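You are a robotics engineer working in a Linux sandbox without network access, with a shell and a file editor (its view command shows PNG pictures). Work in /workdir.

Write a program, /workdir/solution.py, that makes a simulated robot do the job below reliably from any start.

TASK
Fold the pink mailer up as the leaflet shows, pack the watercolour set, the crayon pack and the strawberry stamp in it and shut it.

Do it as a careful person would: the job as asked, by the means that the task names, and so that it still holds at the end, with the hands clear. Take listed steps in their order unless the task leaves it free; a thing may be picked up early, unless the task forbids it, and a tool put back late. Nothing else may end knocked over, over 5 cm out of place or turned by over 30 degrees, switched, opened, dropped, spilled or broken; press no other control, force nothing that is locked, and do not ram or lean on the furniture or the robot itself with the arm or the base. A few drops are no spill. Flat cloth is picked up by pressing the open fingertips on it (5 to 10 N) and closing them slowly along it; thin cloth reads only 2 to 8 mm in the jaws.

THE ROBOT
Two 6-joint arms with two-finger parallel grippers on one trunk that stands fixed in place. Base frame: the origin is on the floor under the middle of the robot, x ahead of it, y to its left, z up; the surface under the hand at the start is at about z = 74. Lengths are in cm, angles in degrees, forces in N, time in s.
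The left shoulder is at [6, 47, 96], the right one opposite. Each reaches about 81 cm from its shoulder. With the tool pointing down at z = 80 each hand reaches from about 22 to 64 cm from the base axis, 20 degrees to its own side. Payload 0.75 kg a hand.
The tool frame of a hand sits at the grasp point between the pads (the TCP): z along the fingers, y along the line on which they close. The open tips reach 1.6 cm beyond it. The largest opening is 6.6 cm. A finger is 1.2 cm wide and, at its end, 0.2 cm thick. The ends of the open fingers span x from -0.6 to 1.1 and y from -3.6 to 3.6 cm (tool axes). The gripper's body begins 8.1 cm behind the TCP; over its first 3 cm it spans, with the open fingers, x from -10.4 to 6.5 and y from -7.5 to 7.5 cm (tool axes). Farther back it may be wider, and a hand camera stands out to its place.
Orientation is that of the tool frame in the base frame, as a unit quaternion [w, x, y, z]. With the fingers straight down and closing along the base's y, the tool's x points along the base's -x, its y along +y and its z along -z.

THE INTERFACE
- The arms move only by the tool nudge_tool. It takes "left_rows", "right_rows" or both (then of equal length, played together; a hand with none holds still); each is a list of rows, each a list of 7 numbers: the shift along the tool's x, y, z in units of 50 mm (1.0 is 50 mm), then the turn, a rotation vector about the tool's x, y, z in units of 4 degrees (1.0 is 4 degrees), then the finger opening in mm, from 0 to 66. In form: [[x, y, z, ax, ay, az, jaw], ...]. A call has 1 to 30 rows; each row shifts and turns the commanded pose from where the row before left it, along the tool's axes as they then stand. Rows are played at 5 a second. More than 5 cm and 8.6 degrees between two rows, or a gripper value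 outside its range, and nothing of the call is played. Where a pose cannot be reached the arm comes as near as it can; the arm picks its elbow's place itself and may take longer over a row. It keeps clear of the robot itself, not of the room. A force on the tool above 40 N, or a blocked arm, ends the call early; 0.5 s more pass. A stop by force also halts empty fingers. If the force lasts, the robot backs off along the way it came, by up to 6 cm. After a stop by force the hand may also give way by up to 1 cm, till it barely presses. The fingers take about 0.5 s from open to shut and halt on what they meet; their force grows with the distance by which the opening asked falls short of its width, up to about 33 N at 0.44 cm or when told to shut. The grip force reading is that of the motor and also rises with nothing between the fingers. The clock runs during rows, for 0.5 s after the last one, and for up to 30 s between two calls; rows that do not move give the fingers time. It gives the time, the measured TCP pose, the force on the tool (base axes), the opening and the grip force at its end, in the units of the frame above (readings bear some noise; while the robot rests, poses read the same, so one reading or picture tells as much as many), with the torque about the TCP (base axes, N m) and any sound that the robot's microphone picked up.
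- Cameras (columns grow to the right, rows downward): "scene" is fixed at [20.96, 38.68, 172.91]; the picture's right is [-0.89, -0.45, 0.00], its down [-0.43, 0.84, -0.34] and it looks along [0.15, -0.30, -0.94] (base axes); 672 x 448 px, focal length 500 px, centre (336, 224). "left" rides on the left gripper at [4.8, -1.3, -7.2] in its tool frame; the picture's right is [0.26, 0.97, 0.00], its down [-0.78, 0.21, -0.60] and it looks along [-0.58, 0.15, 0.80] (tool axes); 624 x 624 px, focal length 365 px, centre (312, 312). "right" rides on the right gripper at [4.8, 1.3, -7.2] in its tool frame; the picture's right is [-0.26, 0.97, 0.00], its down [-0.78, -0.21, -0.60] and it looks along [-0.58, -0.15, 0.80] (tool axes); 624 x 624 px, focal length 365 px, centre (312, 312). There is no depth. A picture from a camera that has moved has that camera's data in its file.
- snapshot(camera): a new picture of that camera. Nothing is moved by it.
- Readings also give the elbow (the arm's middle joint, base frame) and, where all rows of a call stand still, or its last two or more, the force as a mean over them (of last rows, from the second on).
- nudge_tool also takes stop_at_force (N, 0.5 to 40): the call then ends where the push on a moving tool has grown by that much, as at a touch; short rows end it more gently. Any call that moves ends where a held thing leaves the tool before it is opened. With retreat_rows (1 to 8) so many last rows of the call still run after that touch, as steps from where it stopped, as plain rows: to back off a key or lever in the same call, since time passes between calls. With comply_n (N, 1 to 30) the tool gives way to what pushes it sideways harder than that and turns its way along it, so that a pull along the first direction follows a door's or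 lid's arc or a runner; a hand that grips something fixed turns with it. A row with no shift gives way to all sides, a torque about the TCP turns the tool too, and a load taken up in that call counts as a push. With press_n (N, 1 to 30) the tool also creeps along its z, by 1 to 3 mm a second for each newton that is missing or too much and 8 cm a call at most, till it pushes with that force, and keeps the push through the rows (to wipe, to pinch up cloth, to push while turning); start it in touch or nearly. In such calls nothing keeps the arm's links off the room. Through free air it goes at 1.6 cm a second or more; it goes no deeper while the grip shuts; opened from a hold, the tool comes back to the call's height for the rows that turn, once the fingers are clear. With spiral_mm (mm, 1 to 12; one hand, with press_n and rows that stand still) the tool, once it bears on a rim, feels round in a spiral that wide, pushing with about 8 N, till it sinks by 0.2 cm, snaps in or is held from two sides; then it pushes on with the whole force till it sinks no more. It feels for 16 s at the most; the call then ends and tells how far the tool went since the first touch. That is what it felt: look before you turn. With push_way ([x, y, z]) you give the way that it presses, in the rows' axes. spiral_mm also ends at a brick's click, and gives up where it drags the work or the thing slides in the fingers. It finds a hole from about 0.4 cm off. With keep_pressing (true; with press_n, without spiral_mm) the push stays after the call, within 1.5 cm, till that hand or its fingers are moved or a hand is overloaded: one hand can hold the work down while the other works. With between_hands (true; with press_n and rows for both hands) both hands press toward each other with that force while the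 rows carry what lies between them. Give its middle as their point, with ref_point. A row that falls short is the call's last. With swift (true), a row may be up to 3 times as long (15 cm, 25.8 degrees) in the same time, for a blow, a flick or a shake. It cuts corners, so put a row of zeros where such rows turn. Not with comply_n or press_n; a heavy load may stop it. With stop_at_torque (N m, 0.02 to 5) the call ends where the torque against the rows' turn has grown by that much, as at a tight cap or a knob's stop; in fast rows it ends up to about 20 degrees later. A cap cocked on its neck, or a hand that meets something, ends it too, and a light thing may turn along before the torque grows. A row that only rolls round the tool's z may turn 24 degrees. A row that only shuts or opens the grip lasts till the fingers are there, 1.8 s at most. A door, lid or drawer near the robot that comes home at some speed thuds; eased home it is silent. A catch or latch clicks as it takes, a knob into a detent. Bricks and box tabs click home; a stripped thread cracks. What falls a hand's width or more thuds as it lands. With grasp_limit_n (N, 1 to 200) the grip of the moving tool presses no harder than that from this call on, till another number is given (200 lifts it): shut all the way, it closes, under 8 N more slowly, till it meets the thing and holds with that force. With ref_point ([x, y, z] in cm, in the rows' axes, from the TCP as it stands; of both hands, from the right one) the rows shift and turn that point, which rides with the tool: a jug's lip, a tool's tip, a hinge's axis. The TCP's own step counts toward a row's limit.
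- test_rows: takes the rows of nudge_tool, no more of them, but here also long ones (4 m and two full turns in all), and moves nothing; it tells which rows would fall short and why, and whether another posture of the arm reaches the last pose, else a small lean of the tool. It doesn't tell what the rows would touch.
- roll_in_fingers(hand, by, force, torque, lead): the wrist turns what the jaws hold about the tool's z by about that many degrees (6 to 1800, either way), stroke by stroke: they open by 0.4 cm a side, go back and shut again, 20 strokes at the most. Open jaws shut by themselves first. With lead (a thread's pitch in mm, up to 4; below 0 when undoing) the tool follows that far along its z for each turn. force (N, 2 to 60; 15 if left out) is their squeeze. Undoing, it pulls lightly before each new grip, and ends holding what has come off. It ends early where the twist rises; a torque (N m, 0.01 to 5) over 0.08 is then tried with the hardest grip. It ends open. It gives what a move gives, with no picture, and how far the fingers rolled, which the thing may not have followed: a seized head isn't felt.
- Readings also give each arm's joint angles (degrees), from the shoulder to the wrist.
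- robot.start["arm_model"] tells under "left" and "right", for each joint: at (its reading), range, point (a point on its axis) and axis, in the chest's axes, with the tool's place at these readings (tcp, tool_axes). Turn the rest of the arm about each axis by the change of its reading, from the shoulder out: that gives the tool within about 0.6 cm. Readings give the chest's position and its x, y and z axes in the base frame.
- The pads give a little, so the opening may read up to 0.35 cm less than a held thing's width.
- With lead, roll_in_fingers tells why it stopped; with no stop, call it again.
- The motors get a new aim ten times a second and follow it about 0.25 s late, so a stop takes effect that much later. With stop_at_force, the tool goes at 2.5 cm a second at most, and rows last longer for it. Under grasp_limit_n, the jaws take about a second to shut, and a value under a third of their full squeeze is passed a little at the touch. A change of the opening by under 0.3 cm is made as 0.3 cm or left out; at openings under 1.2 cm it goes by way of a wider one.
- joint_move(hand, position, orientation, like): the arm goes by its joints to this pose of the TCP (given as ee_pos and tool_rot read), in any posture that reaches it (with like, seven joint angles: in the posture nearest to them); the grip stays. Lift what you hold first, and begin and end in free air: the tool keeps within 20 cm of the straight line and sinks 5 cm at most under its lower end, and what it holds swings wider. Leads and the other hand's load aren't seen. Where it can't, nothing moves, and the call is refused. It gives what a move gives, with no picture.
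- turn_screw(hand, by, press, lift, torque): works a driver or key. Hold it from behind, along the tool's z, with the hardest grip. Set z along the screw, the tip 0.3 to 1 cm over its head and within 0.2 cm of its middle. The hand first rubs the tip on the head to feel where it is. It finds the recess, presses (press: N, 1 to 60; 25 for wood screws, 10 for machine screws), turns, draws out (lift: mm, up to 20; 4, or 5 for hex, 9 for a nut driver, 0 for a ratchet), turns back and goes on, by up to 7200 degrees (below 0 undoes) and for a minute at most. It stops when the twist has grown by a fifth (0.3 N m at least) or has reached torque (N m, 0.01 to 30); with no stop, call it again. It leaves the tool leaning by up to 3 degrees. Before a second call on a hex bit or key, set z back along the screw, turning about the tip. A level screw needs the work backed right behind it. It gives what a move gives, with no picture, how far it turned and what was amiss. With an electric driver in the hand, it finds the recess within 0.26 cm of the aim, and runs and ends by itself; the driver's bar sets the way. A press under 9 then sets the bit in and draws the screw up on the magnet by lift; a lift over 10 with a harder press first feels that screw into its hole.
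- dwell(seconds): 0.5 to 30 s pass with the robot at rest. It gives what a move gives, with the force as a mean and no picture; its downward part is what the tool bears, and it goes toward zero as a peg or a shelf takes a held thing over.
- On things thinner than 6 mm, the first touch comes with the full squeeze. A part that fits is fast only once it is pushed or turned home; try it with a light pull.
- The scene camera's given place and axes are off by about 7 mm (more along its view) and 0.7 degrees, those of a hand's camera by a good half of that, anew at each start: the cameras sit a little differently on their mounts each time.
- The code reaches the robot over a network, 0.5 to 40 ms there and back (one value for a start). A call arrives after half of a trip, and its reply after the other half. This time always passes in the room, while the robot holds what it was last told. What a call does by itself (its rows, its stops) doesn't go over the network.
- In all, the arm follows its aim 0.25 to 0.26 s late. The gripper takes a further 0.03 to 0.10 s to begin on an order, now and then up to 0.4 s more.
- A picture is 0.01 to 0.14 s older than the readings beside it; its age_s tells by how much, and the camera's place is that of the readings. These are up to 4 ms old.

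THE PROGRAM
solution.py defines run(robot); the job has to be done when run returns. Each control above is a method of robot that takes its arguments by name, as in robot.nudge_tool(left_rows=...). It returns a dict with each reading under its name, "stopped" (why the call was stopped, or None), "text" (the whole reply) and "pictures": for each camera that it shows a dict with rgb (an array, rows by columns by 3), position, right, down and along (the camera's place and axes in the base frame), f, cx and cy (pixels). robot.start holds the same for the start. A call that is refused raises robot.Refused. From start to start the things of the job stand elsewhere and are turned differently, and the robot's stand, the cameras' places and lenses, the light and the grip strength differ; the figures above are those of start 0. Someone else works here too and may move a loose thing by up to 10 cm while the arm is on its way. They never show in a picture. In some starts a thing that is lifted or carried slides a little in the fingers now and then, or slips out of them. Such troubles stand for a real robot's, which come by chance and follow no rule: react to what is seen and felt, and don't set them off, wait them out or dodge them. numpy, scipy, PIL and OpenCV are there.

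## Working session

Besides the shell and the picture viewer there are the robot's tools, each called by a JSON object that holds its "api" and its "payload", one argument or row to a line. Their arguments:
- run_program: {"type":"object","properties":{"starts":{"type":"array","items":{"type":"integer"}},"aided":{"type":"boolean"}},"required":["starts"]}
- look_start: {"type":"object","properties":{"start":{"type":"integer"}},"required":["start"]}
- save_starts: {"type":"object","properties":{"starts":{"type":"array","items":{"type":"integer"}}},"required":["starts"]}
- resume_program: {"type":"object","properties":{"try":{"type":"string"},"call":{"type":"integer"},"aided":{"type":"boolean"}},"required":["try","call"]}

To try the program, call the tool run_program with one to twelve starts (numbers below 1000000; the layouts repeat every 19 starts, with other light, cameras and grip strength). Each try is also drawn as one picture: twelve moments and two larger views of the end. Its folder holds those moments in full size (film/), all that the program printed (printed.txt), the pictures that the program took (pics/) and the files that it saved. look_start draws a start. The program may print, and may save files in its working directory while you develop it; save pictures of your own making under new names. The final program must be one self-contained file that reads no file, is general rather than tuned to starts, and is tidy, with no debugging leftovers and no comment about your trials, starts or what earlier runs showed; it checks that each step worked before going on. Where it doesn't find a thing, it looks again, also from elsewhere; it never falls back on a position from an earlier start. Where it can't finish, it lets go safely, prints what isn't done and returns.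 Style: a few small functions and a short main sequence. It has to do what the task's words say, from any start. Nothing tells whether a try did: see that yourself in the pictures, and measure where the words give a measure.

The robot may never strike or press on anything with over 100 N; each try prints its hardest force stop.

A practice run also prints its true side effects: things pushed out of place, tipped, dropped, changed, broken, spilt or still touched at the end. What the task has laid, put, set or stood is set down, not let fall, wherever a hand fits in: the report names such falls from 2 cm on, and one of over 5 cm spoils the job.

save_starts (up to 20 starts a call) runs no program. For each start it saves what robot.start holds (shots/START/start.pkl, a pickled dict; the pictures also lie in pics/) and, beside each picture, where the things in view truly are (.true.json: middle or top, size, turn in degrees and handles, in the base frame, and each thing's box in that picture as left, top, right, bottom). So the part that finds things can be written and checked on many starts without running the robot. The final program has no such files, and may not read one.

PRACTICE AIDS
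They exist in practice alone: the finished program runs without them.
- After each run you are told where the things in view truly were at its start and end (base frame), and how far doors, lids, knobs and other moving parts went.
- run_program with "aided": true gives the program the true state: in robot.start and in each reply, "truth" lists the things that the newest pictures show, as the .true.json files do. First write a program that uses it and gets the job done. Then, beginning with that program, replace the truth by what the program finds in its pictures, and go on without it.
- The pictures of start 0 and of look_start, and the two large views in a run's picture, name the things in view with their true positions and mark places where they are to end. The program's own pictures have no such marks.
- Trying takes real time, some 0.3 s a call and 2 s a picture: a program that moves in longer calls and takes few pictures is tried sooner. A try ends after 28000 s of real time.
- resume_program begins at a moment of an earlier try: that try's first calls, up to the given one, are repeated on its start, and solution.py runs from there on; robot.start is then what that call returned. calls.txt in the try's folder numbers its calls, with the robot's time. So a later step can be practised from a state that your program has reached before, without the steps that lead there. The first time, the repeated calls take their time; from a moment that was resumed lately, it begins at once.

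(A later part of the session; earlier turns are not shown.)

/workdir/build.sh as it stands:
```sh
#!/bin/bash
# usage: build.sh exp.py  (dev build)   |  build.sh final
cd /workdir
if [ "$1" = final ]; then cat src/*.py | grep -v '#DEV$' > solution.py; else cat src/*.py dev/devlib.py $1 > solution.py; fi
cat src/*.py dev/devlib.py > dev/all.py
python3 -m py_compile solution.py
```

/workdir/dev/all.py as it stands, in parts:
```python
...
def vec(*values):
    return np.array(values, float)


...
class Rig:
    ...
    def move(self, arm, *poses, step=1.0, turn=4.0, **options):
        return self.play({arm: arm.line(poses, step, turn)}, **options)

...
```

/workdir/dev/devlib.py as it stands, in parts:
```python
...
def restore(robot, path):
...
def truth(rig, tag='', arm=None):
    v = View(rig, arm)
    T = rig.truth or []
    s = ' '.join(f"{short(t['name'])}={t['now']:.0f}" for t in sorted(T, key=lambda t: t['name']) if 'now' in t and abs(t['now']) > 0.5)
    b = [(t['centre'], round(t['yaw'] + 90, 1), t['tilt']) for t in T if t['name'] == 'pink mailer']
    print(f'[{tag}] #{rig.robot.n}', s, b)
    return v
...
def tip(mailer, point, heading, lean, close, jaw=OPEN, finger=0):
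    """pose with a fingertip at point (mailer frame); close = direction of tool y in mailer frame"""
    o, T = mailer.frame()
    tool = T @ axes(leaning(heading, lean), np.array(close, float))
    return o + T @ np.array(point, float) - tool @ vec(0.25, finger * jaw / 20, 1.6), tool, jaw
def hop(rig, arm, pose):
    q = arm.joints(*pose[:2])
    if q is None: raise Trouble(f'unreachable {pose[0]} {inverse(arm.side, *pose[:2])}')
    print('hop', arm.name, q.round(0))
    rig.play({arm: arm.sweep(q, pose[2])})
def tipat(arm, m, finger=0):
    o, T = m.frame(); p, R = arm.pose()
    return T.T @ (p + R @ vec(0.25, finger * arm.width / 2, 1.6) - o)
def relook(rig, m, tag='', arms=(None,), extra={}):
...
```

{"api": "resume_program", "payload": {
  "try": "005_start5",
  "call": 34,
  "aided": true
}}

```text
start 5: the program ran to its end; ended at 157 s after 40 calls; force stops 0; side effects: prize is still touched; picture: runs/008_start5/film.png
truly, at the start (base frame, cm): pink mailer middle [31.0, 2.2, 74.1], turned -102.0 degrees; watercolour set middle [52.5, -29.1, 75.7], turned -86.0 degrees; pink mailer inside top [31.4, 2.2, 74.3], turned -102.0 degrees; crayon pack middle [43.7, -30.0, 75.7], turned -81.0 degrees; strawberry stamp middle [61.2, -28.2, 75.8], turned -79.0 degrees; pink mailer back wall middle [40.9, 0.1, 74.1], turned to -0.0 degrees (shut 90.0, open 0.0); pink mailer left outer wall middle [34.1, 16.2, 74.1], turned to 0.0 degrees (shut 90.0, open 0.0); pink mailer left back ear middle [43.6, 13.3, 74.1], turned to 0.0 degrees (shut 90.0, open 0.0); pink mailer front wall middle [21.2, 4.4, 74.1], turned to 0.0 degrees (shut 90.0, open 0.0); pink mailer left wall top middle [34.8, 19.8, 74.1], turned to 0.0 degrees (shut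 90.0, open 0.0); pink mailer lid middle [50.5, -2.0, 74.1], turned to 0.0 degrees (shut 90.0, open 0.0); pink mailer right outer wall middle [28.0, -11.7, 74.1], turned to 0.0 degrees (shut 90.0, open 0.0); pink mailer right back ear middle [37.9, -13.1, 74.1], turned to 0.0 degrees (shut 90.0, open 0.0); pink mailer left front ear middle [24.2, 17.5, 74.1], turned to -0.0 degrees (shut 90.0, open 0.0); pink mailer left lid wing middle [53.2, 10.0, 74.1], turned to 0.0 degrees (shut 90.0, open 0.0); pink mailer left inner wall middle [35.6, 23.4, 74.1], turned to 0.0 degrees (shut 90.0, open 0.0)
truly, at the end (base frame, cm): pink mailer middle [31.5, 2.7, 74.1], turned -104.0 degrees; watercolour set middle [52.5, -29.1, 75.7], turned -86.0 degrees; pink mailer inside top [31.9, 2.6, 74.3], turned -104.0 degrees; crayon pack middle [43.7, -30.0, 75.7], turned -81.0 degrees; strawberry stamp middle [61.2, -28.2, 75.8], turned -79.0 degrees; pink mailer left wall top middle [35.7, 20.2, 74.2], turned to -0.2 degrees (shut 90.0, open 0.0); pink mailer left outer wall middle [34.8, 16.6, 74.2], turned to 0.3 degrees (shut 90.0, open 0.0); pink mailer left inner wall middle [36.6, 23.8, 74.2], turned to -0.1 degrees (shut 90.0, open 0.0); pink mailer right outer wall middle [28.2, -11.2, 74.2], turned to 0.0 degrees (shut 90.0, open 0.0); pink mailer left front ear middle [25.0, 18.1, 74.2], turned to 0.0 degrees (shut 90.0, open 0.0); pink mailer left back ear middle [44.3, 13.5, 74.2], turned to -0.0 degrees (shut 90.0, open 0.0); pink mailer front wall middle [21.8, 5.0, 74.2], turned to 0.0 degrees (shut 90.0, open 0.0); pink mailer right wall top middle [27.3, -14.8, 74.2], turned to -0.0 degrees (shut 90.0, open 0.0); pink mailer back wall middle [41.3, 0.3, 74.2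], turned to -0.0 degrees (shut 90.0, open 0.0); pink mailer right front ear middle [18.7, -8.1, 74.2], turned to 0.0 degrees (shut 90.0, open 0.0); pink mailer right back ear middle [38.0, -12.7, 74.1], turned to 0.0 degrees (shut 90.0, open 0.0)
truly, parts that move: pink mailer back wall turns from 90 (shut) to 0 (open) degrees: -0 at the start, -0 to -0 on the way, -0 at the end; pink mailer left outer wall turns from 90 (shut) to 0 (open) degrees: 0 at the start, 0 to 0.3 on the way, 0.3 at the end; pink mailer left back ear turns from 90 (shut) to 0 (open) degrees: 0 at the start, 0 to 0 on the way, -0 at the end; pink mailer front wall turns from 90 (shut) to 0 (open) degrees: 0 at the start, 0 to 0 on the way, 0 at the end; pink mailer left wall top turns from 90 (shut) to 0 (open) degrees: 0 at the start, -0.2 to 0 on the way, -0.2 at the end; pink mailer lid turns from 90 (shut) to 0 (open) degrees: 0 at the start, 0 to 0 on the way, 0 at the end; pink mailer right outer wall turns from 90 (shut) to 0 (open) degrees: 0 at the start, 0 to 0 on the way, 0 at the end; pink mailer right back ear turns from 90 (shut) to 0 (open) degrees: 0 at the start, 0 to 0 on the way, 0 at the end
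hop right [ 60.  23. 107.  10.  23. -20.]
   settle right [-0.05  0.45  0.47] [0. 0. 0.]
   settle right [-0.01  0.27  0.35] [-0.04  0.31  0.33]
   settle right [-0.03  0.05  0.16] [-0.04  0.5   0.57]
   settle right [0.03 0.02 0.13] [-0.06  0.53  0.68]
hop left [ 15.  16. 121.  37.  49. -27.]
   settle left [ 0.31  0.28 -0.08] [0. 0. 0.]
   settle left [0.09 0.01 0.12] [ 0.21  0.2  -0.06]
   settle left [-0.17 -0.05  0.01] [0.28 0.21 0.03]
   settle left [-0.17 -0.05  0.01] [0.16 0.17 0.03]
[held] #47  [([31.3, 2.7, 74.1], -13.0, 0)]
    fit 213 0.07 [ 30.99   2.26 -12.82]
[ 0.25 24.98 -0.06] [-6.3 14.7 10.3]
[-0.05 22.36  4.64] [-0.1  0.8 -8.2]
[lifted] #50  [([31.4, 2.6, 74.1], -13.0, 0)]
[let go] #52  [([31.4, 2.6, 74.1], -13.0, 0)]
    fit 209 0.04 [ 31.15   2.22 -13.82]
[under] #54  [([31.5, 2.6, 74.1], -13.0, 0)]
[under] #56  [([31.5, 2.6, 74.1], -13.0, 0)]
[-0.02 13.64  4.99] [-1.3  1.2 -6.4]
[60] #58  [([31.5, 2.6, 74.1], -13.0, 0)]
[back] #60  [([31.5, 2.6, 74.1], -13.0, 0)]
[ 0.03 10.87  5.89] [-4.4  3.6 -0.9]
[90] #62  [([31.5, 2.6, 74.1], -13.0, 0)]
[back] #64  [([31.5, 2.6, 74.1], -13.0, 0)]
[-0.05  8.97  5.53] [-7.7  5.6  5.7]
[110] #66  [([31.5, 2.7, 74.1], -13.0, 0)]
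[back] #68  [([31.5, 2.7, 74.1], -13.0, 0)]
[-0.05  7.27  4.6 ] [-7.6  5.   5.3]
[130] #70  [([31.5, 2.7, 74.1], -13.0, 0)]
[back] #72  [([31.5, 2.7, 74.1], -13.0, 0)]
[later] #74  [([31.5, 2.7, 74.1], -14.0, 0)]
CHECKPOINT scoop call 74
```

```bash
cd /workdir; cat > dev/e2.py <<'EOF'
def run(robot):
    rig, m = restore(robot, '/workdir/runs/005_start5/ck_ready.pkl')
    L, R = rig.arms
    for a in rig.arms: a.sag = np.zeros(3); a.drive = a.aim
    R.sag = vec(0, .5, .6); L.sag = vec(.1, .2, .1)
    hop(rig, R, tip(m, (0, -6, 8), 80, 25, (-1, 0, 0)))
    rig.move(R, tip(m, (0, -6, 2), 80, 25, (-1, 0, 0)))
    rig.move(R, tip(m, (0, -6, -0.4), 80, 25, (-1, 0, 0)), step=0.5)
    first = True
    for lean, jaw, over in ((55, 66, 0.3), (45, 66, 0.6), (35, 66, 0.6), (25, 66, 0.6), (50, 0, 0.6), (38, 0, 0.6), (28, 0, 1.0), (55, 66, 0.6), (45, 30, 0.6)):
        S = lambda v, z: tip(m, (0, v, z), -90, lean, (0, 1, -1), jaw, 1)
        if first: hop(rig, L, S(27, 8)); first = False
        rig.move(L, S(26.5, 1.5)); relook(rig, m, f'---- {lean} {jaw} {over}')
        e = 24.87 - over
        rig.move(L, S(26.2, 0), S(e, 0), step=0.4); print(tipat(L, m, 1), L.force)
        rig.move(L, S(e, 0.7), S(e - 0.1, 1.5), step=0.3); print(tipat(L, m, 1), L.force); truth(rig, 'lifted')
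        rig.move(L, S(26.5, 1.5))
EOF
./build.sh dev/e2.py
```

```text
(no output)
```

{"api": "resume_program", "payload": {
  "try": "005_start5",
  "call": 34,
  "aided": true
}}

```text
start 5: the program ran to its end; ended at 144 s after 58 calls; force stops 0; side effects: prize is still touched; picture: runs/009_start5/film.png
truly, at the start (base frame, cm): pink mailer middle [31.0, 2.2, 74.1], turned -102.0 degrees; watercolour set middle [52.5, -29.1, 75.7], turned -86.0 degrees; pink mailer inside top [31.4, 2.2, 74.3], turned -102.0 degrees; crayon pack middle [43.7, -30.0, 75.7], turned -81.0 degrees; strawberry stamp middle [61.2, -28.2, 75.8], turned -79.0 degrees; pink mailer back wall middle [40.9, 0.1, 74.1], turned to -0.0 degrees (shut 90.0, open 0.0); pink mailer left outer wall middle [34.1, 16.2, 74.1], turned to 0.0 degrees (shut 90.0, open 0.0); pink mailer left back ear middle [43.6, 13.3, 74.1], turned to 0.0 degrees (shut 90.0, open 0.0); pink mailer front wall middle [21.2, 4.4, 74.1], turned to 0.0 degrees (shut 90.0, open 0.0); pink mailer left wall top middle [34.8, 19.8, 74.1], turned to 0.0 degrees (shut 90.0, open 0.0); pink mailer lid middle [50.5, -2.0, 74.1], turned to 0.0 degrees (shut 90.0, open 0.0); pink mailer right outer wall middle [28.0, -11.7, 74.1], turned to 0.0 degrees (shut 90.0, open 0.0); pink mailer right back ear middle [37.9, -13.1, 74.1], turned to 0.0 degrees (shut 90.0, open 0.0); pink mailer left front ear middle [24.2, 17.5, 74.1], turned to -0.0 degrees (shut 90.0, open 0.0); pink mailer left lid wing middle [53.2, 10.0, 74.1], turned to 0.0 degrees (shut 90.0, open 0.0); pink mailer left inner wall middle [35.6, 23.4, 74.1], turned to 0.0 degrees (shut 90.0, open 0.0)
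truly, at the end (base frame, cm): pink mailer middle [31.5, 2.7, 74.1], turned -104.0 degrees; watercolour set middle [52.5, -29.1, 75.7], turned -86.0 degrees; pink mailer inside top [31.8, 2.6, 74.3], turned -104.0 degrees; crayon pack middle [43.7, -30.0, 75.7], turned -81.0 degrees; strawberry stamp middle [61.2, -28.2, 75.8], turned -79.0 degrees; pink mailer left inner wall middle [36.5, 23.8, 74.3], turned to 0.8 degrees (shut 90.0, open 0.0); pink mailer right outer wall middle [28.1, -11.1, 74.2], turned to 0.0 degrees (shut 90.0, open 0.0); pink mailer left wall top middle [35.7, 20.2, 74.2], turned to 0.6 degrees (shut 90.0, open 0.0); pink mailer right wall top middle [27.2, -14.8, 74.2], turned to -0.0 degrees (shut 90.0, open 0.0); pink mailer front wall middle [21.7, 5.1, 74.2], turned to 0.0 degrees (shut 90.0, open 0.0); pink mailer back wall middle [41.2, 0.4, 74.2], turned to -0.0 degrees (shut 90.0, open 0.0); pink mailer right front ear middle [18.7, -8.1, 74.2], turned to 0.0 degrees (shut 90.0, open 0.0); pink mailer right back ear middle [37.9, -12.7, 74.1], turned to 0.0 degrees (shut 90.0, open 0.0); pink mailer left outer wall middle [34.8, 16.6, 74.2], turned to 0.2 degrees (shut 90.0, open 0.0); pink mailer right inner wall middle [26.4, -18.3, 74.2], turned to -0.0 degrees (shut 90.0, open 0.0); pink mailer left back ear middle [44.3, 13.5, 74.2], turned to 0.1 degrees (shut 90.0, open 0.0)
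truly, parts that move: pink mailer back wall turns from 90 (shut) to 0 (open) degrees: -0 at the start, -0 to -0 on the way, -0 at the end; pink mailer left outer wall turns from 90 (shut) to 0 (open) degrees: 0 at the start, 0 to 7.5 on the way, 0.2 at the end; pink mailer left back ear turns from 90 (shut) to 0 (open) degrees: 0 at the start, 0 to 0.1 on the way, 0.1 at the end; pink mailer front wall turns from 90 (shut) to 0 (open) degrees: 0 at the start, 0 to 0.1 on the way, 0 at the end; pink mailer left wall top turns from 90 (shut) to 0 (open) degrees: 0 at the start, -0.1 to 6.3 on the way, 0.6 at the end; pink mailer lid turns from 90 (shut) to 0 (open) degrees: 0 at the start, 0 to 0 on the way, 0 at the end; pink mailer right outer wall turns from 90 (shut) to 0 (open) degrees: 0 at the start, 0 to 0 on the way, 0 at the end; pink mailer right back ear turns from 90 (shut) to 0 (open) degrees: 0 at the start, 0 to 0 on the way, 0 at the end
hop right [ 60.  23. 107.  10.  23. -20.]
hop left [  6.  23. 121.  61.  67. -52.]
[---- 55 66 0.3] #40  [([31.2, 2.6, 74.1], -12.0, 0)]
    fit 191 0.05 [ 30.92   2.28 -12.81]
[ 0.32 24.93  0.06] [8.5 8.  3.5]
[ 0.31 24.82  1.52] [10.9  3.9 -8.7]
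[lifted] #43 LIW=4 LOW=2 LWT=4 [([31.2, 2.7, 74.1], -12.0, 0)]
[---- 45 66 0.6] #46 LIW=1 LWT=1 [([31.2, 2.7, 74.1], -12.0, 0)]
    fit 202 0.05 [ 30.94   2.35 -12.74]
[-0.   24.49  0.05] [1.2 3.5 4.5]
[-0.16 23.95  1.53] [ 7.4 -1.8 -9.6]
[lifted] #49 LIW=3 LOW=7 LWT=3 [([31.2, 2.8, 74.1], -12.0, 0)]
[---- 35 66 0.6] #52 LIW=1 LWT=1 [([31.2, 2.8, 74.1], -12.0, 0)]
    fit 205 0.06 [ 30.96   2.38 -12.72]
[ 0.06 24.61 -0.02] [-9.2  9.4 10. ]
[ 0.28 23.98  1.74] [ 6.8 -1.8 -9.1]
[lifted] #55 LIW=3 LOW=8 LWT=4 [([31.3, 2.8, 74.1], -12.0, 0)]
[---- 25 66 0.6] #58 LIW=1 LWT=1 [([31.3, 2.8, 74.1], -12.0, 0)]
    fit 194 0.05 [ 31.01   2.42 -12.86]
[ 0.05 24.9  -0.08] [-8.  12.7  6.3]
[ 0.19 24.78  1.38] [-0.3  7.1 -8.1]
[lifted] #61 LIW=4 LOW=3 LWT=4 [([31.3, 2.8, 74.1], -13.0, 0)]
[---- 50 0 0.6] #64 LIW=1 LWT=1 [([31.3, 2.8, 74.1], -13.0, 0)]
    fit 215 0.06 [ 31.05   2.4  -13.19]
[ 0.33 25.04 -0.04] [ 9.3 10.2  2.2]
[-0.16 23.9   1.55] [ 8.6 -1.9 -9.6]
[lifted] #67 LIW=1 LWT=1 [([31.4, 2.8, 74.1], -13.0, 0)]
[---- 38 0 0.6] #70 LIW=1 LWT=1 [([31.4, 2.8, 74.1], -13.0, 0)]
    fit 210 0.05 [ 31.09   2.39 -13.45]
[ 0.45 24.98  0.02] [ 3.5 11.2  4.3]
[-0.12 23.96  1.48] [ 6.1 -0.6 -9. ]
[lifted] #73 LIW=1 LWT=1 [([31.4, 2.7, 74.1], -13.0, 0)]
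[---- 28 0 1.0] #76 LIW=1 LWT=1 [([31.4, 2.8, 74.1], -13.0, 0)]
    fit 202 0.04 [ 31.12   2.41 -13.65]
[ 0.33 24.93 -0.06] [-4.4 16.9  7.6]
[ 0.52 24.78  1.47] [ 7.  10.  -7.1]
[lifted] #79 LIW=7 LWT=6 [([31.5, 2.7, 74.1], -14.0, 0)]
[---- 55 66 0.6] #82  [([31.5, 2.7, 74.1], -14.0, 0)]
    fit 193 0.04 [ 31.2    2.35 -14.17]
[ 0.4  24.85  0.02] [11.6  9.9  1.6]
[ 0.27 24.74  1.51] [ 5.9  7.2 -7.6]
[lifted] #85 LIW=6 LWT=5 [([31.5, 2.7, 74.1], -14.0, 0)]
[---- 45 30 0.6] #88 LIW=1 [([31.4, 2.7, 74.1], -13.0, 0)]
    fit 194 0.04 [ 31.15   2.41 -13.81]
[ 0.1  24.86  0.05] [ 5.3 11.7  7.2]
[ 0.12 24.76  1.28] [ 5.6  7.2 -8. ]
[lifted] #91 LIW=4 LOW=2 LWT=4 [([31.5, 2.7, 74.1], -14.0, 0)]
```

```bash
cd /workdir && ls && cat build.sh && cat src/a_head.py src/b_arm.py
```

```text
__pycache__
build.sh
dev
last.sh
pics
runs
shots
solution.py
src
start0
#!/bin/bash
# usage: build.sh exp.py  (dev build)   |  build.sh final
cd /workdir
if [ "$1" = final ]; then cat src/*.py | grep -v '#DEV$' > solution.py; else cat src/*.py dev/devlib.py $1 > solution.py; fi
cat src/*.py dev/devlib.py > dev/all.py
python3 -m py_compile solution.py
"""Fold the pink mailer, pack the three things from the board in it and shut it.

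Lengths are in cm and angles in degrees. The mailer's frame has its origin on the table under the middle of the
bottom panel, u (first axis) toward the lid, v to the left and w up.
"""
import cv2
import numpy as np
from scipy.ndimage import map_coordinates
from scipy.optimize import least_squares
from scipy.spatial.transform import Rotation

X, Y, Z = np.eye(3)
SIDE = {"left": 1, "right": -1}
TABLE = 74.0


class Trouble(Exception):
    """A step did not work."""


def vec(*values):
    return np.array(values, float)


def unit(v):
    return np.asarray(v, float) / np.linalg.norm(v)


def sin(angle):
    return np.sin(np.radians(angle))


def cos(angle):
    return np.cos(np.radians(angle))


def wrap(angle, period=360.0):
    return (angle + period / 2) % period - period / 2


def rot(axis, angle):
    """Rotation matrix about a unit axis."""
    x, y, z = axis
    k = np.array([[0, -z, y], [z, 0, -x], [-y, x, 0]])
    return np.eye(3) + sin(angle) * k + (1 - cos(angle)) * k @ k


def from_rotvec(v):
    return Rotation.from_rotvec(v, degrees=True).as_matrix()


def to_rotvec(matrix):
    return Rotation.from_matrix(matrix).as_rotvec(degrees=True)


def axes(z, y):
    """Tool axes with the fingers along z, closing as nearly along y as possible."""
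    z = unit(z)
    y = unit(y - z * np.dot(y, z))
    return np.column_stack([np.cross(y, z), y, z])


# ---------------------------------------------------------------- arms

UPPER_ARM, ELBOW_BEND, FOREARM, WRIST_TO_TCP = 30.59, 11.23, 30.0, 19.98
WRIST_AXES = np.array([[0, 0, 1], [0, 1, 0], [-1, 0, 0.0]])
JOINT_LOW, JOINT_HIGH = vec(-60, -60, 20, -150, 8, -167), vec(120, 67, 160, 150, 122, 167)
FRICTION = vec(0.17, 0.95, 0.4, 0.1, 0.25, 0.35)  # how far each joint trails its command
OPEN, SHUT = 66.0, 0.0


def forward(side, q):
    """TCP position and tool axes at these six joint angles."""
    turn = rot(Z, -side * q[0])
    p = vec(6, 47 * side, 96) + turn @ rot(Y, q[1] + ELBOW_BEND) @ Z * UPPER_ARM
    turn = turn @ rot(Y, q[1] + q[2] - 90)
    p = p + turn[:, 0] * FOREARM
    turn = turn @ rot(X, -side * q[3]) @ rot(Y, q[4]) @ rot(X, -side * q[5])
    return p + turn[:, 0] * WRIST_TO_TCP, turn @ WRIST_AXES


def inverse(side, p, tool):
    """Joint angles for a TCP pose, or None where it is out of reach."""
    w = p - tool[:, 2] * WRIST_TO_TCP - vec(6, 47 * side, 96)
    d = np.linalg.norm(w)
    if not 10 < d < UPPER_ARM + FOREARM - 0.01:
        return None
    heading = np.degrees(np.arctan2(w[1], w[0]))
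    shoulder = np.degrees(np.arctan2(np.hypot(w[0], w[1]), w[2])
                          - np.arccos((d * d + UPPER_ARM ** 2 - FOREARM ** 2) / (2 * d * UPPER_ARM)))
    elbow = 180 - np.degrees(np.arccos((UPPER_ARM ** 2 + FOREARM ** 2 - d * d) / (2 * UPPER_ARM * FOREARM)))
    m = (rot(Z, heading) @ rot(Y, shoulder + elbow - 90)).T @ tool @ WRIST_AXES.T
    roll, pitch, spin = np.degrees([np.arctan2(m[1, 0], -m[2, 0]), np.arccos(np.clip(m[0, 0], -1, 1)),
                                    np.arctan2(m[0, 1], m[0, 2])])
    return vec(-side * heading, shoulder - ELBOW_BEND, elbow + ELBOW_BEND, -side * roll, pitch, -side * spin)


class Arm:
    """One arm: its calibration, where it is meant to be and what it was last told."""

    def __init__(self, name, reading):
        self.name, self.side = name, SIDE[name]
        self.offset = np.zeros(6)  # true joint angles minus read ones
        self.mount = np.zeros(6)  # shift and turn of the camera on its mount
        self.sag = np.zeros(3)  # commanded place minus the one reached, apart from friction
        self.jaw = OPEN
        self.update(reading)
        self.restart()

    def restart(self):
        """Carry on from where the arm stands."""
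        self.aim = self.drive = self.read.copy()
        self.trail = np.zeros(6)  # -1 to 1: the way each joint last moved
        self.told = forward(self.side, self.read)

    def update(self, reading):
        self.read = np.delete(reading[self.name + "_joint angles"], 2)
        self.width = reading[self.name + "_grip_width"]
        self.force = np.array(reading[self.name + "_force"])

    def pose(self):
        """Where the TCP truly is."""
        return forward(self.side, self.read + self.offset)

    def goal(self):
        """Where the TCP is meant to be."""
        return forward(self.side, self.aim + self.offset)

    def joints(self, p, tool):
        """The joint readings at which the TCP truly has this pose, or None."""
        q = inverse(self.side, p, tool)
        if q is None:
            return None
        q = q - self.offset
        return q if np.all((q > JOINT_LOW) & (q < JOINT_HIGH)) else None

    def row(self, q, jaw):
        """The row that takes the arm on to the joint readings q, with its friction made up for."""
        p, tool = forward(self.side, q)
        drive = inverse(self.side, p + self.sag, tool)
        drive = q if drive is None or np.abs(drive - q).max() > 20 else drive
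        self.trail = np.clip(self.trail + (drive - self.drive) / 0.25, -1, 1)
        self.aim, self.drive, self.jaw = q, drive, jaw
        p, tool = forward(self.side, drive + FRICTION * self.trail)
        p0, tool0 = self.told
        self.told = p, tool
        return [float(x) for x in (*tool0.T @ (p - p0) / 5, *to_rotvec(tool0.T @ tool) / 4, jaw)]

    def line(self, poses, step, turn):
        """Joint readings and openings, row by row, along straight lines through (position, axes, opening) poses."""
        (p0, tool0), jaw0, last, track = self.goal(), self.jaw, self.aim, []
        for p, tool, jaw in poses:
            swing = to_rotvec(tool0.T @ tool)
            n = int(max(np.linalg.norm(p - p0) / step, np.linalg.norm(swing) / turn, abs(jaw - jaw0) / 16)) + 1
            for t in np.arange(1, n + 1) / n:
                q = self.joints(p0 + (p - p0) * t, tool0 @ from_rotvec(swing * t))
                if q is None or np.abs(q - last).max() > 40:
                    raise Trouble(f"the {self.name} hand can't reach {np.round(p, 1)}")
                track.append((q, jaw0 + (jaw - jaw0) * t))
                last = q
            p0, tool0, jaw0 = p, tool, jaw
        return track

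    def sweep(self, q, jaw):
        """Joint readings and openings, row by row, on the way to q by the joints."""
        poses = [forward(self.side, self.aim + (q - self.aim) * t) for t in np.linspace(0, 1, 13)]
        n = 12 * max(max(np.linalg.norm(b[0] - a[0]) / 2.8, np.linalg.norm(to_rotvec(a[1].T @ b[1])) / 6.0)
                     for a, b in zip(poses, poses[1:]))
        return [(self.aim + (q - self.aim) * t, jaw) for t in np.linspace(0, 1, int(n) + 2)[1:]]


class Rig:
    """The robot with both arms and the scene camera's calibration."""

    def __init__(self, robot):
        self.robot = robot
        self.left, self.right = self.arms = [Arm(name, robot.start) for name in SIDE]
        self.scene_mount = np.zeros(6)

    def play(self, tracks, **options):
        """Play {arm: track} together. Tells whether every row was played."""
        n = max(len(track) for track in tracks.values())
        tracks = {arm: track + track[-1:] * (n - len(track)) for arm, track in tracks.items()}
        for i in range(0, n, 30):
            rows = {arm.name + "_rows": [arm.row(*step) for step in track[i:i + 30]] for arm, track in tracks.items()}
            reply = self.robot.nudge_tool(**rows, **options)
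            self.update(reply)
            short = [arm for arm in tracks if reply["stopped"] or f"{arm.name} hand out of reach" in reply["text"]]
            for arm in short:
                print("SHORT", arm.name, reply["stopped"], [l for l in reply["text"].split("\n") if "reach" in l])  #DEV
                arm.restart()
            if short:
                return False
        return True

    def update(self, reply):
        self.reply = reply
        for arm in self.arms:
            arm.update(reply)

    def move(self, arm, *poses, step=1.0, turn=4.0, **options):
        return self.play({arm: arm.line(poses, step, turn)}, **options)

    def settle(self, arm, tolerance=0.15):
        """In free air: learn the sag and correct until the TCP is where it is meant to be."""
        for _ in range(4):
            miss = arm.goal()[0] - arm.pose()[0]
            print("   settle", arm.name, miss.round(2), arm.sag.round(2))  #DEV
            if np.linalg.norm(miss) < tolerance:
                return
            arm.sag += np.clip(miss, -1, 1) * 0.7
            self.play({arm: [(arm.aim, arm.jaw)] * 2})
```

```bash
cd /workdir && cat src/c_vision.py src/d_setup.py
```

```text
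# ---------------------------------------------------------------- the mailer's shape

CARD = 0.3  # thickness
HALF_DEPTH, HALF_WIDTH, HEIGHT = 6.65, 10.83, 6.8


def mirrored(half):
    return half + [(u, -v) for u, v in reversed(half)]


def panel_table():
    """name: (parent, point on its crease, crease axis for folding up, outline in the flat blank)."""
    panels = {
        "base": (None, (0, 0), X, mirrored([(-6.65, 10.83), (6.65, 10.83)])),
        "front": ("base", (-6.65, 0), Y, mirrored([(-13.3, 1.2), (-13.3, 10.5), (-6.65, 10.5)]) + [(-12.4, 0)]),
        "back": ("base", (6.65, 0), -Y, mirrored([(6.65, 10.5), (13.45, 10.5)])),
        "lid": ("back", (13.45, 0), -Y, mirrored([(13.45, 9.7), (26.15, 9.7)])),
        "tuck": ("lid", (26.15, 0), -Y, mirrored([(26.15, 9.23), (30.5, 9.23), (31.9, 8.65), (32.5, 7.27)])),
    }
    ear = [(6.85, 10.5), (6.9, 16.65), (11.77, 16.65), (13.07, 14.1), (13.25, 10.5)]
    wing = [(13.6, 9.7), (14.5, 11.97), (15.95, 13.5), (17.8, 14.8), (19.3, 15.53), (23.7, 15.53), (25.7, 9.7)]
    for s in (1, -1):
        for name, parent, v, outline in (
                ("front ear", "front", 10.5, [(-u, v) for u, v in ear]),
                ("back ear", "back", 10.5, ear),
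                ("wing", "lid", 9.7, wing),
                ("outer", "base", 10.83, [(-6.7, 10.83), (-6.7, 17.65), (6.7, 17.65), (6.7, 10.83)]),
                ("top", ("outer", s), 17.65, [(-6.4, 17.65), (-6.4, 18.34), (6.4, 18.34), (6.4, 17.65)]),
                ("inner", ("top", s), 18.34, [(-6.35, 18.34), (-6.1, 24.87), (6.1, 24.87), (6.35, 18.34)])):
            panels[name, s] = (parent, (0, s * v), s * X, [(a, s * b) for a, b in outline])
    return {name: (parent, vec(*point, CARD / 2), axis, np.array([(u, v, CARD / 2) for u, v in outline]))
            for name, (parent, point, axis, outline) in panels.items()}


PANELS = panel_table()
SLOTS = [np.array([(u + a, v + b, CARD / 2) for a, b in ((-1.35, -0.2), (1.35, -0.2), (1.35, 0.2), (-1.35, 0.2))])
         for u in (-3.4, 3.4) for v in (-10.14, 10.14)]


class Mailer:
    """Where the mailer lies and how far each crease is folded."""

    def __init__(self, x, y, yaw):
        self.state = {"x": x, "y": y, "yaw": yaw, **{name: 0.0 for name in PANELS}}

    def frame(self):
        return vec(self.state["x"], self.state["y"], TABLE), rot(Z, self.state["yaw"])

    def placements(self):
        """name: (turn, shift) that take a panel from the flat blank to the base frame."""
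        origin, turn = self.frame()
        placed = {None: (turn, origin)}
        for name, (parent, point, axis, _) in PANELS.items():
            turn, shift = placed[parent]
            fold = turn @ rot(axis, self.state[name])
            placed[name] = fold, shift + turn @ point - fold @ point
        return placed

    def outlines(self):
        """The corners of the panels, then those of the slots."""
        placed = self.placements()
        shapes = [(name, panel[3]) for name, panel in PANELS.items()] + [("base", slot) for slot in SLOTS]
        return [outline @ placed[name][0].T + placed[name][1] for name, outline in shapes]

    def edge_points(self):
        corners = np.vstack(self.outlines())
        return corners[EDGE_FROM] + (corners[EDGE_TO] - corners[EDGE_FROM]) * EDGE_SHARE[:, None]


def edge_samples(spacing=0.6):
    """For points spread along all edges: the corners they lie between and how far along."""
    samples, first = [], 0
    for outline in Mailer(0, 0, 0).outlines():
        for i, j in zip(range(len(outline)), np.roll(range(len(outline)), -1)):
            n = int(np.linalg.norm(outline[j] - outline[i]) / spacing)
            samples += [(first + i, first + j, (k + 0.5) / n) for k in range(n if n > 1 else 0)]
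        first += len(outline)
    return (np.array(column) for column in zip(*samples))


EDGE_FROM, EDGE_TO, EDGE_SHARE = edge_samples()


# ---------------------------------------------------------------- pictures

CAMERA_PLACE = vec(4.82, -1.27, -7.22)  # of the left hand, in its tool frame; the right one is mirrored
CAMERA_AXES = axes(vec(-0.578, 0.152, 0.802), vec(-0.775, 0.204, -0.597))


class View:
    """A picture, and the calibrated camera that took it."""

    def __init__(self, rig, arm=None):
        name = arm.name if arm else "scene"
        reply = rig.robot.snapshot(camera=name)
        picture = reply["pictures"][name]
        rig.truth = reply.get("truth")  #DEV
        self.rig, self.arm, self.rgb, self.f = rig, arm, picture["rgb"], picture["f"]
        self.centre = vec(picture["cx"], picture["cy"]) - 0.5
        self.given = np.array(picture["position"]), axes(picture["along"], np.array(picture["down"]))
        self.read = arm.read.copy() if arm else None
        self.aim()

    def aim(self):
        """Work out the camera's true place and axes from the present calibration."""
        if self.arm:
            mirror = vec(1, self.arm.side, 1)
            p, tool = forward(self.arm.side, self.read + self.arm.offset)
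            self.place = p + tool @ (CAMERA_PLACE * mirror + self.arm.mount[:3])
            self.axes = tool @ from_rotvec(self.arm.mount[3:]) @ (
                CAMERA_AXES * mirror[:, None] * vec(self.arm.side, 1, 1))
        else:
            self.place = self.given[0] + self.rig.scene_mount[:3]
            self.axes = from_rotvec(self.rig.scene_mount[3:]) @ self.given[1]

    def depth(self, points):
        return (points - self.place) @ self.axes[:, 2]

    def project(self, points):
        seen = (points - self.place) @ self.axes
        return seen[..., :2] / np.maximum(seen[..., 2:], 0.5) * self.f + self.centre

    def colours(self):
        """How pink each pixel is (below 0: the blue table), and whether it shows something other than the robot."""
        r, g, b = cv2.split(cv2.GaussianBlur(self.rgb.astype(np.float32), (0, 0), 0.8))
        pink = np.minimum(r - g, r + b - 2 * g + 10) / (r + g + b + 60)
        return pink, (r + g + b > 330) | (b - r > 0.09 * (r + g + b) + 12) | (pink > 0.075) & (r - g > 20)

    def plan(self, image, height, middle, reach, scale):
        """An image of this view as seen from above on a level plane: rows along x, columns along y."""
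        ticks = np.arange(-reach * scale, reach * scale + 1) / scale
        x, y = np.meshgrid(ticks + middle[0], ticks + middle[1], indexing="ij")
        points = np.stack([x, y, np.full_like(x, height)], -1)
        pixels = np.where(self.depth(points)[..., None] > 1, self.project(points), -9).astype(np.float32)
        return cv2.remap(image, pixels[..., 0], pixels[..., 1], cv2.INTER_LINEAR)

    def silhouette(self, mailer):
        mask = np.zeros(self.rgb.shape[:2], np.uint8)
        for i, outline in enumerate(mailer.outlines()):
            if self.depth(outline).min() > 0.5 or i < len(PANELS):
                corners = np.clip(self.project(in_front(outline, self)), -3e3, 3e3)
                if len(corners) > 2 and (i < len(PANELS) or not mailer.state["front"]):
                    cv2.fillPoly(mask, [np.round(corners * 8).astype(np.int32)], int(i < len(PANELS)), shift=3)
        return mask


def in_front(outline, view, near=2.0):
    """The part of a polygon that lies in front of the camera."""
    kept, depth = [], view.depth(outline) - near
    for a, b, da, db in zip(outline, np.roll(outline, -1, 0), depth, np.roll(depth, -1)):
        if da > 0:
            kept.append(a)
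        if da * db < 0:
            kept.append(a + (b - a) * da / (da - db))
    return np.reshape(kept, (-1, 3))


def sample(image, pixels):
    return map_coordinates(image, [pixels[..., 1], pixels[..., 0]], order=1, output=np.float32)


def match_edges(view, mailer, reach):
    """Seek the mailer's outline within `reach` pixels of where it is expected: (samples, pixels, normals)."""
    corners, points = np.vstack(mailer.outlines()), mailer.edge_points()
    pixels = view.project(points)
    along = view.project(points + (corners[EDGE_TO] - corners[EDGE_FROM]) * 0.01) - pixels
    normals = along[:, ::-1] * vec(1, -1) / (np.linalg.norm(along, axis=1, keepdims=True) + 1e-9)
    mask = view.silhouette(mailer)
    sides = sample(mask, pixels - 2 * normals) - sample(mask, pixels + 2 * normals)
    inside = np.all((pixels > 4) & (pixels < np.array(mask.shape[::-1]) - 5), axis=1)
    index = np.flatnonzero((np.abs(sides) > 0.7) & inside & (view.depth(points) > 3))
    normals = normals[index] * np.sign(sides[index])[:, None]
    steps = np.arange(-reach - 4, reach + 5)
    lines = pixels[index, None] + normals[:, None] * steps[:, None]
    pink, clear = (sample(image, lines) for image in view.colours())
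    fits = (pink[:, 1:-7] > 0.045) & (clear[:, 1:-7] > 0.9) & (
        (pink[:, 7:-1] < 0.02) & (clear[:, 7:-1] > 0.9) | (pink[:, 6:-2] < 0.0) & (clear[:, 6:-2] > 0.9))
    drop = (pink[:, 2:-6] + pink[:, 3:-5] - pink[:, 5:-3] - pink[:, 6:-2]) / 2
    score = drop * fits / (1 + (steps[4:-4] / reach) ** 2)
    best, rows = np.clip(score.argmax(1), 1, 2 * reach - 1), np.arange(len(index))
    before, at, after = (np.maximum(drop[rows, best + k], 0) for k in (-1, 0, 1))
    shift = steps[4:-4][best] + (after - before) / (before + at + after + 1e-9)
    found = score.max(1) > 0.03
    return index[found], (pixels[index] + normals * shift[:, None])[found], normals[found]


def fit_edges(views, mailer, start, spread, apply, reaches, extra=lambda: ()):
    """Adjust values, which `apply` puts into effect, till the outline matches. Gives the pixel errors left."""
    values = start
    for reach in reaches:
        apply(values)
        matches = [match_edges(view, mailer, reach) for view in views]

        def errors(trial):
            apply(trial)
            points = mailer.edge_points()
            return np.concatenate([((view.project(points[index]) - pixels) * normals).sum(1)
                                   for view, (index, pixels, normals) in zip(views, matches)])

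        def cost(trial):
            e = errors(trial) / max(reach / 5, 1)
            return np.r_[np.sign(e) * np.sqrt(np.log1p(e * e)), (trial - start) / spread * 2, extra()]

        values = least_squares(cost, values, x_scale=spread, max_nfev=8).x
    return errors(values)


def fit_mailer(views, mailer, spread, reaches=(30, 18, 10, 6, 4)):
    """Refine those entries of the mailer's state that `spread` names, each uncertain by about that much."""
    def apply(values):
        mailer.state.update(zip(spread, values))

    start = vec(*(mailer.state[name] for name in spread))
    return fit_edges(views, mailer, start, vec(*spread.values()), apply, reaches)


def find_blank(view):
    """Match the flat blank's shape against the pink in the scene picture."""
    scale, middle, reach = 2, (38, 5), 70
    pink, clear = view.colours()
    votes = view.plan(np.where(pink > 0.05, 1, -1).astype(np.float32) * clear, TABLE, middle, reach, scale)
    best = (0, None)
    for yaw in range(-180, 180, 3):
        shape = np.zeros((72 * scale + 1,) * 2, np.float32)
        for outline in Mailer(36, 36, yaw).outlines()[:len(PANELS)]:
            cv2.fillPoly(shape, [np.round(outline[:, 1::-1] * scale).astype(np.int32)], 1)
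        shape = 2 * shape - cv2.dilate(shape, np.ones((9, 9)))
        _, score, _, (column, row) = cv2.minMaxLoc(cv2.matchTemplate(votes, shape, cv2.TM_CCORR))
        if score > best[0]:
            best = score, Mailer(middle[0] - reach + row / scale + 36, middle[1] - reach + column / scale + 36, yaw)
    return best[1] if best[0] > 600 * scale ** 2 else None


FINGERTIPS = np.array([[0.82, -3.3, 1.6], [0.82, 3.3, 1.6]])  # the corners next to the camera, with open jaws


def find_fingertips(views):
    """The pixels of both fingertips: the fingers are what stays dark in all of one hand's pictures."""
    dark = cv2.GaussianBlur(np.max([view.rgb for view in views], axis=(0, 3)), (0, 0), 0.8) < 120
    rows, columns = np.nonzero(dark)
    pixels, side, found = np.c_[columns, rows].astype(float), views[0].arm.side, []
    for tip, way in zip(expected_fingertips(views[0])[::side], (vec(0.7 * side, -0.7), vec(-0.15 * side, -1))):
        near = pixels[np.linalg.norm(pixels - tip, axis=1) < 70]
        found.append(near[np.argsort(near @ way)[-3:]].mean(0) + way if len(near) > 3 else tip)
    return np.array(found[::side])


def expected_fingertips(view):
    p, tool = forward(view.arm.side, view.read + view.arm.offset)
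    return view.project(p + FINGERTIPS @ tool.T)


def calibrate(rig, mailer, views):
    """Fit the joints' offsets, the cameras' mounts and the blank's place to pictures of the flat blank."""
    own = [[view for view in views if view.arm is arm] for arm in rig.arms]
    tips = [find_fingertips(group) for group in own]

    def apply(values):
        mailer.state.update(zip(("x", "y", "yaw"), values))
        (rig.scene_mount, rig.left.offset, rig.left.mount, rig.right.offset,
         rig.right.mount) = values[3:].reshape(5, 6).copy()
        for view in views:
            view.aim()

    def tip_errors():
        return np.ravel([expected_fingertips(group[0]) - pixels for group, pixels in zip(own, tips)]) * 1.5

    start = np.r_[[mailer.state[name] for name in ("x", "y", "yaw")], np.zeros(30)]
    spread = np.r_[3, 3, 3, [0.7] * 6, [0.8, 0.6, 0.6, 3, 2, 4, *[0.35] * 6] * 2]
    errors = fit_edges(views, mailer, start, spread, apply, (70, 50, 35, 20, 10, 6, 4), tip_errors)
    print("calib", len(errors), np.median(np.abs(errors)).round(2), np.mean(np.abs(errors) < 1.5).round(2), "tips", (tip_errors() / 1.5).round(1), [round(mailer.state[k], 2) for k in ("x", "y", "yaw")])  #DEV
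    print(" scene", rig.scene_mount.round(2), "\n", *[(a.offset.round(2), a.mount.round(2)) for a in rig.arms])  #DEV
    return len(errors) > 600 and np.median(np.abs(errors)) < 1.0


# ---------------------------------------------------------------- getting ready

PARKED = vec(8, 12, 78, 0, 90, 8)  # joint readings with the hand up and out of the scene camera's way


def park(rig, *arms):
    rig.play({arm: arm.sweep(PARKED, arm.jaw) for arm in arms or rig.arms})


def leaning(heading, lean):
    """The direction of fingers that lean this far from straight down, the tips leading toward `heading`."""
    return vec(cos(heading) * sin(lean), sin(heading) * sin(lean), -cos(lean))


def viewpoint(arm, target, heading, lean, facing, distance):
    """Joint readings at which the hand's camera, turned toward `facing`, looks at the target; or None."""
    tool = axes(leaning(heading, lean), rot(Z, facing) @ Y)
    mirror = vec(1, arm.side, 1)
    p = target - tool @ (CAMERA_AXES[:, 2] * mirror * distance + CAMERA_PLACE * mirror)
    return arm.joints(p, tool) if p[2] > TABLE + 8 and min(p[0], p[0] - 14 * tool[0, 2]) > 30 else None


def survey(rig, arm, mailer, count=7):
    """Pictures of the flat blank from postures that differ as much as possible."""
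    origin, turn = mailer.frame()
    target = origin + turn @ vec(6, 0, 0)
    options = [viewpoint(arm, target, heading, lean, facing, distance)
               for heading in range(0, 360, 45) for lean in (10, 25, 40) for facing in range(0, 360, 30)
               for distance in (24, 30, 36)]
    options = np.array([q for q in options if q is not None and abs(q[3]) < 60 and 30 < q[4] and abs(q[5]) < 150
                        and (forward(arm.side, q)[1] @ CAMERA_AXES[:, 2])[2] < -0.75 and forward(arm.side, q)[0][0] < 50])
    weight = vec(2, 1, 1, 1.5, 1, 0.5)
    chosen = [options[np.argmin(np.abs((options - options.mean(0)) * weight).sum(1))]]
    while len(chosen) < count:
        chosen.append(options[np.argmax(np.min([np.linalg.norm((options - q) * weight, axis=1) for q in chosen], 0))])
    views = []
    for q in sorted(chosen, key=lambda q: q[5]):
        rig.play({arm: arm.sweep(q, OPEN)})
        print(arm.name, len(options), q.round(0), "miss", (arm.aim - arm.read).round(2), arm.trail, (arm.pose()[0] - arm.goal()[0]).round(2), arm.pose()[0].round(0))  #DEV
        arm.sag += (arm.goal()[0] - arm.pose()[0]) * 0.4
        views.append(View(rig, arm))
    park(rig, arm)
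    return views


def get_ready(rig):
    """Find the blank and calibrate arms and cameras on it."""
    park(rig)
    scene = View(rig)
    mailer = find_blank(scene)
    if mailer is None:
        raise Trouble("the flat mailer isn't in view")
    fit_mailer([scene], mailer, {"x": 2, "y": 2, "yaw": 3}, (8, 4))
    views = [scene] + survey(rig, rig.left, mailer) + survey(rig, rig.right, mailer)
    rig.views = views  #DEV
    if not calibrate(rig, mailer, views):
        raise Trouble("the cameras' pictures don't agree")
    return mailer
```

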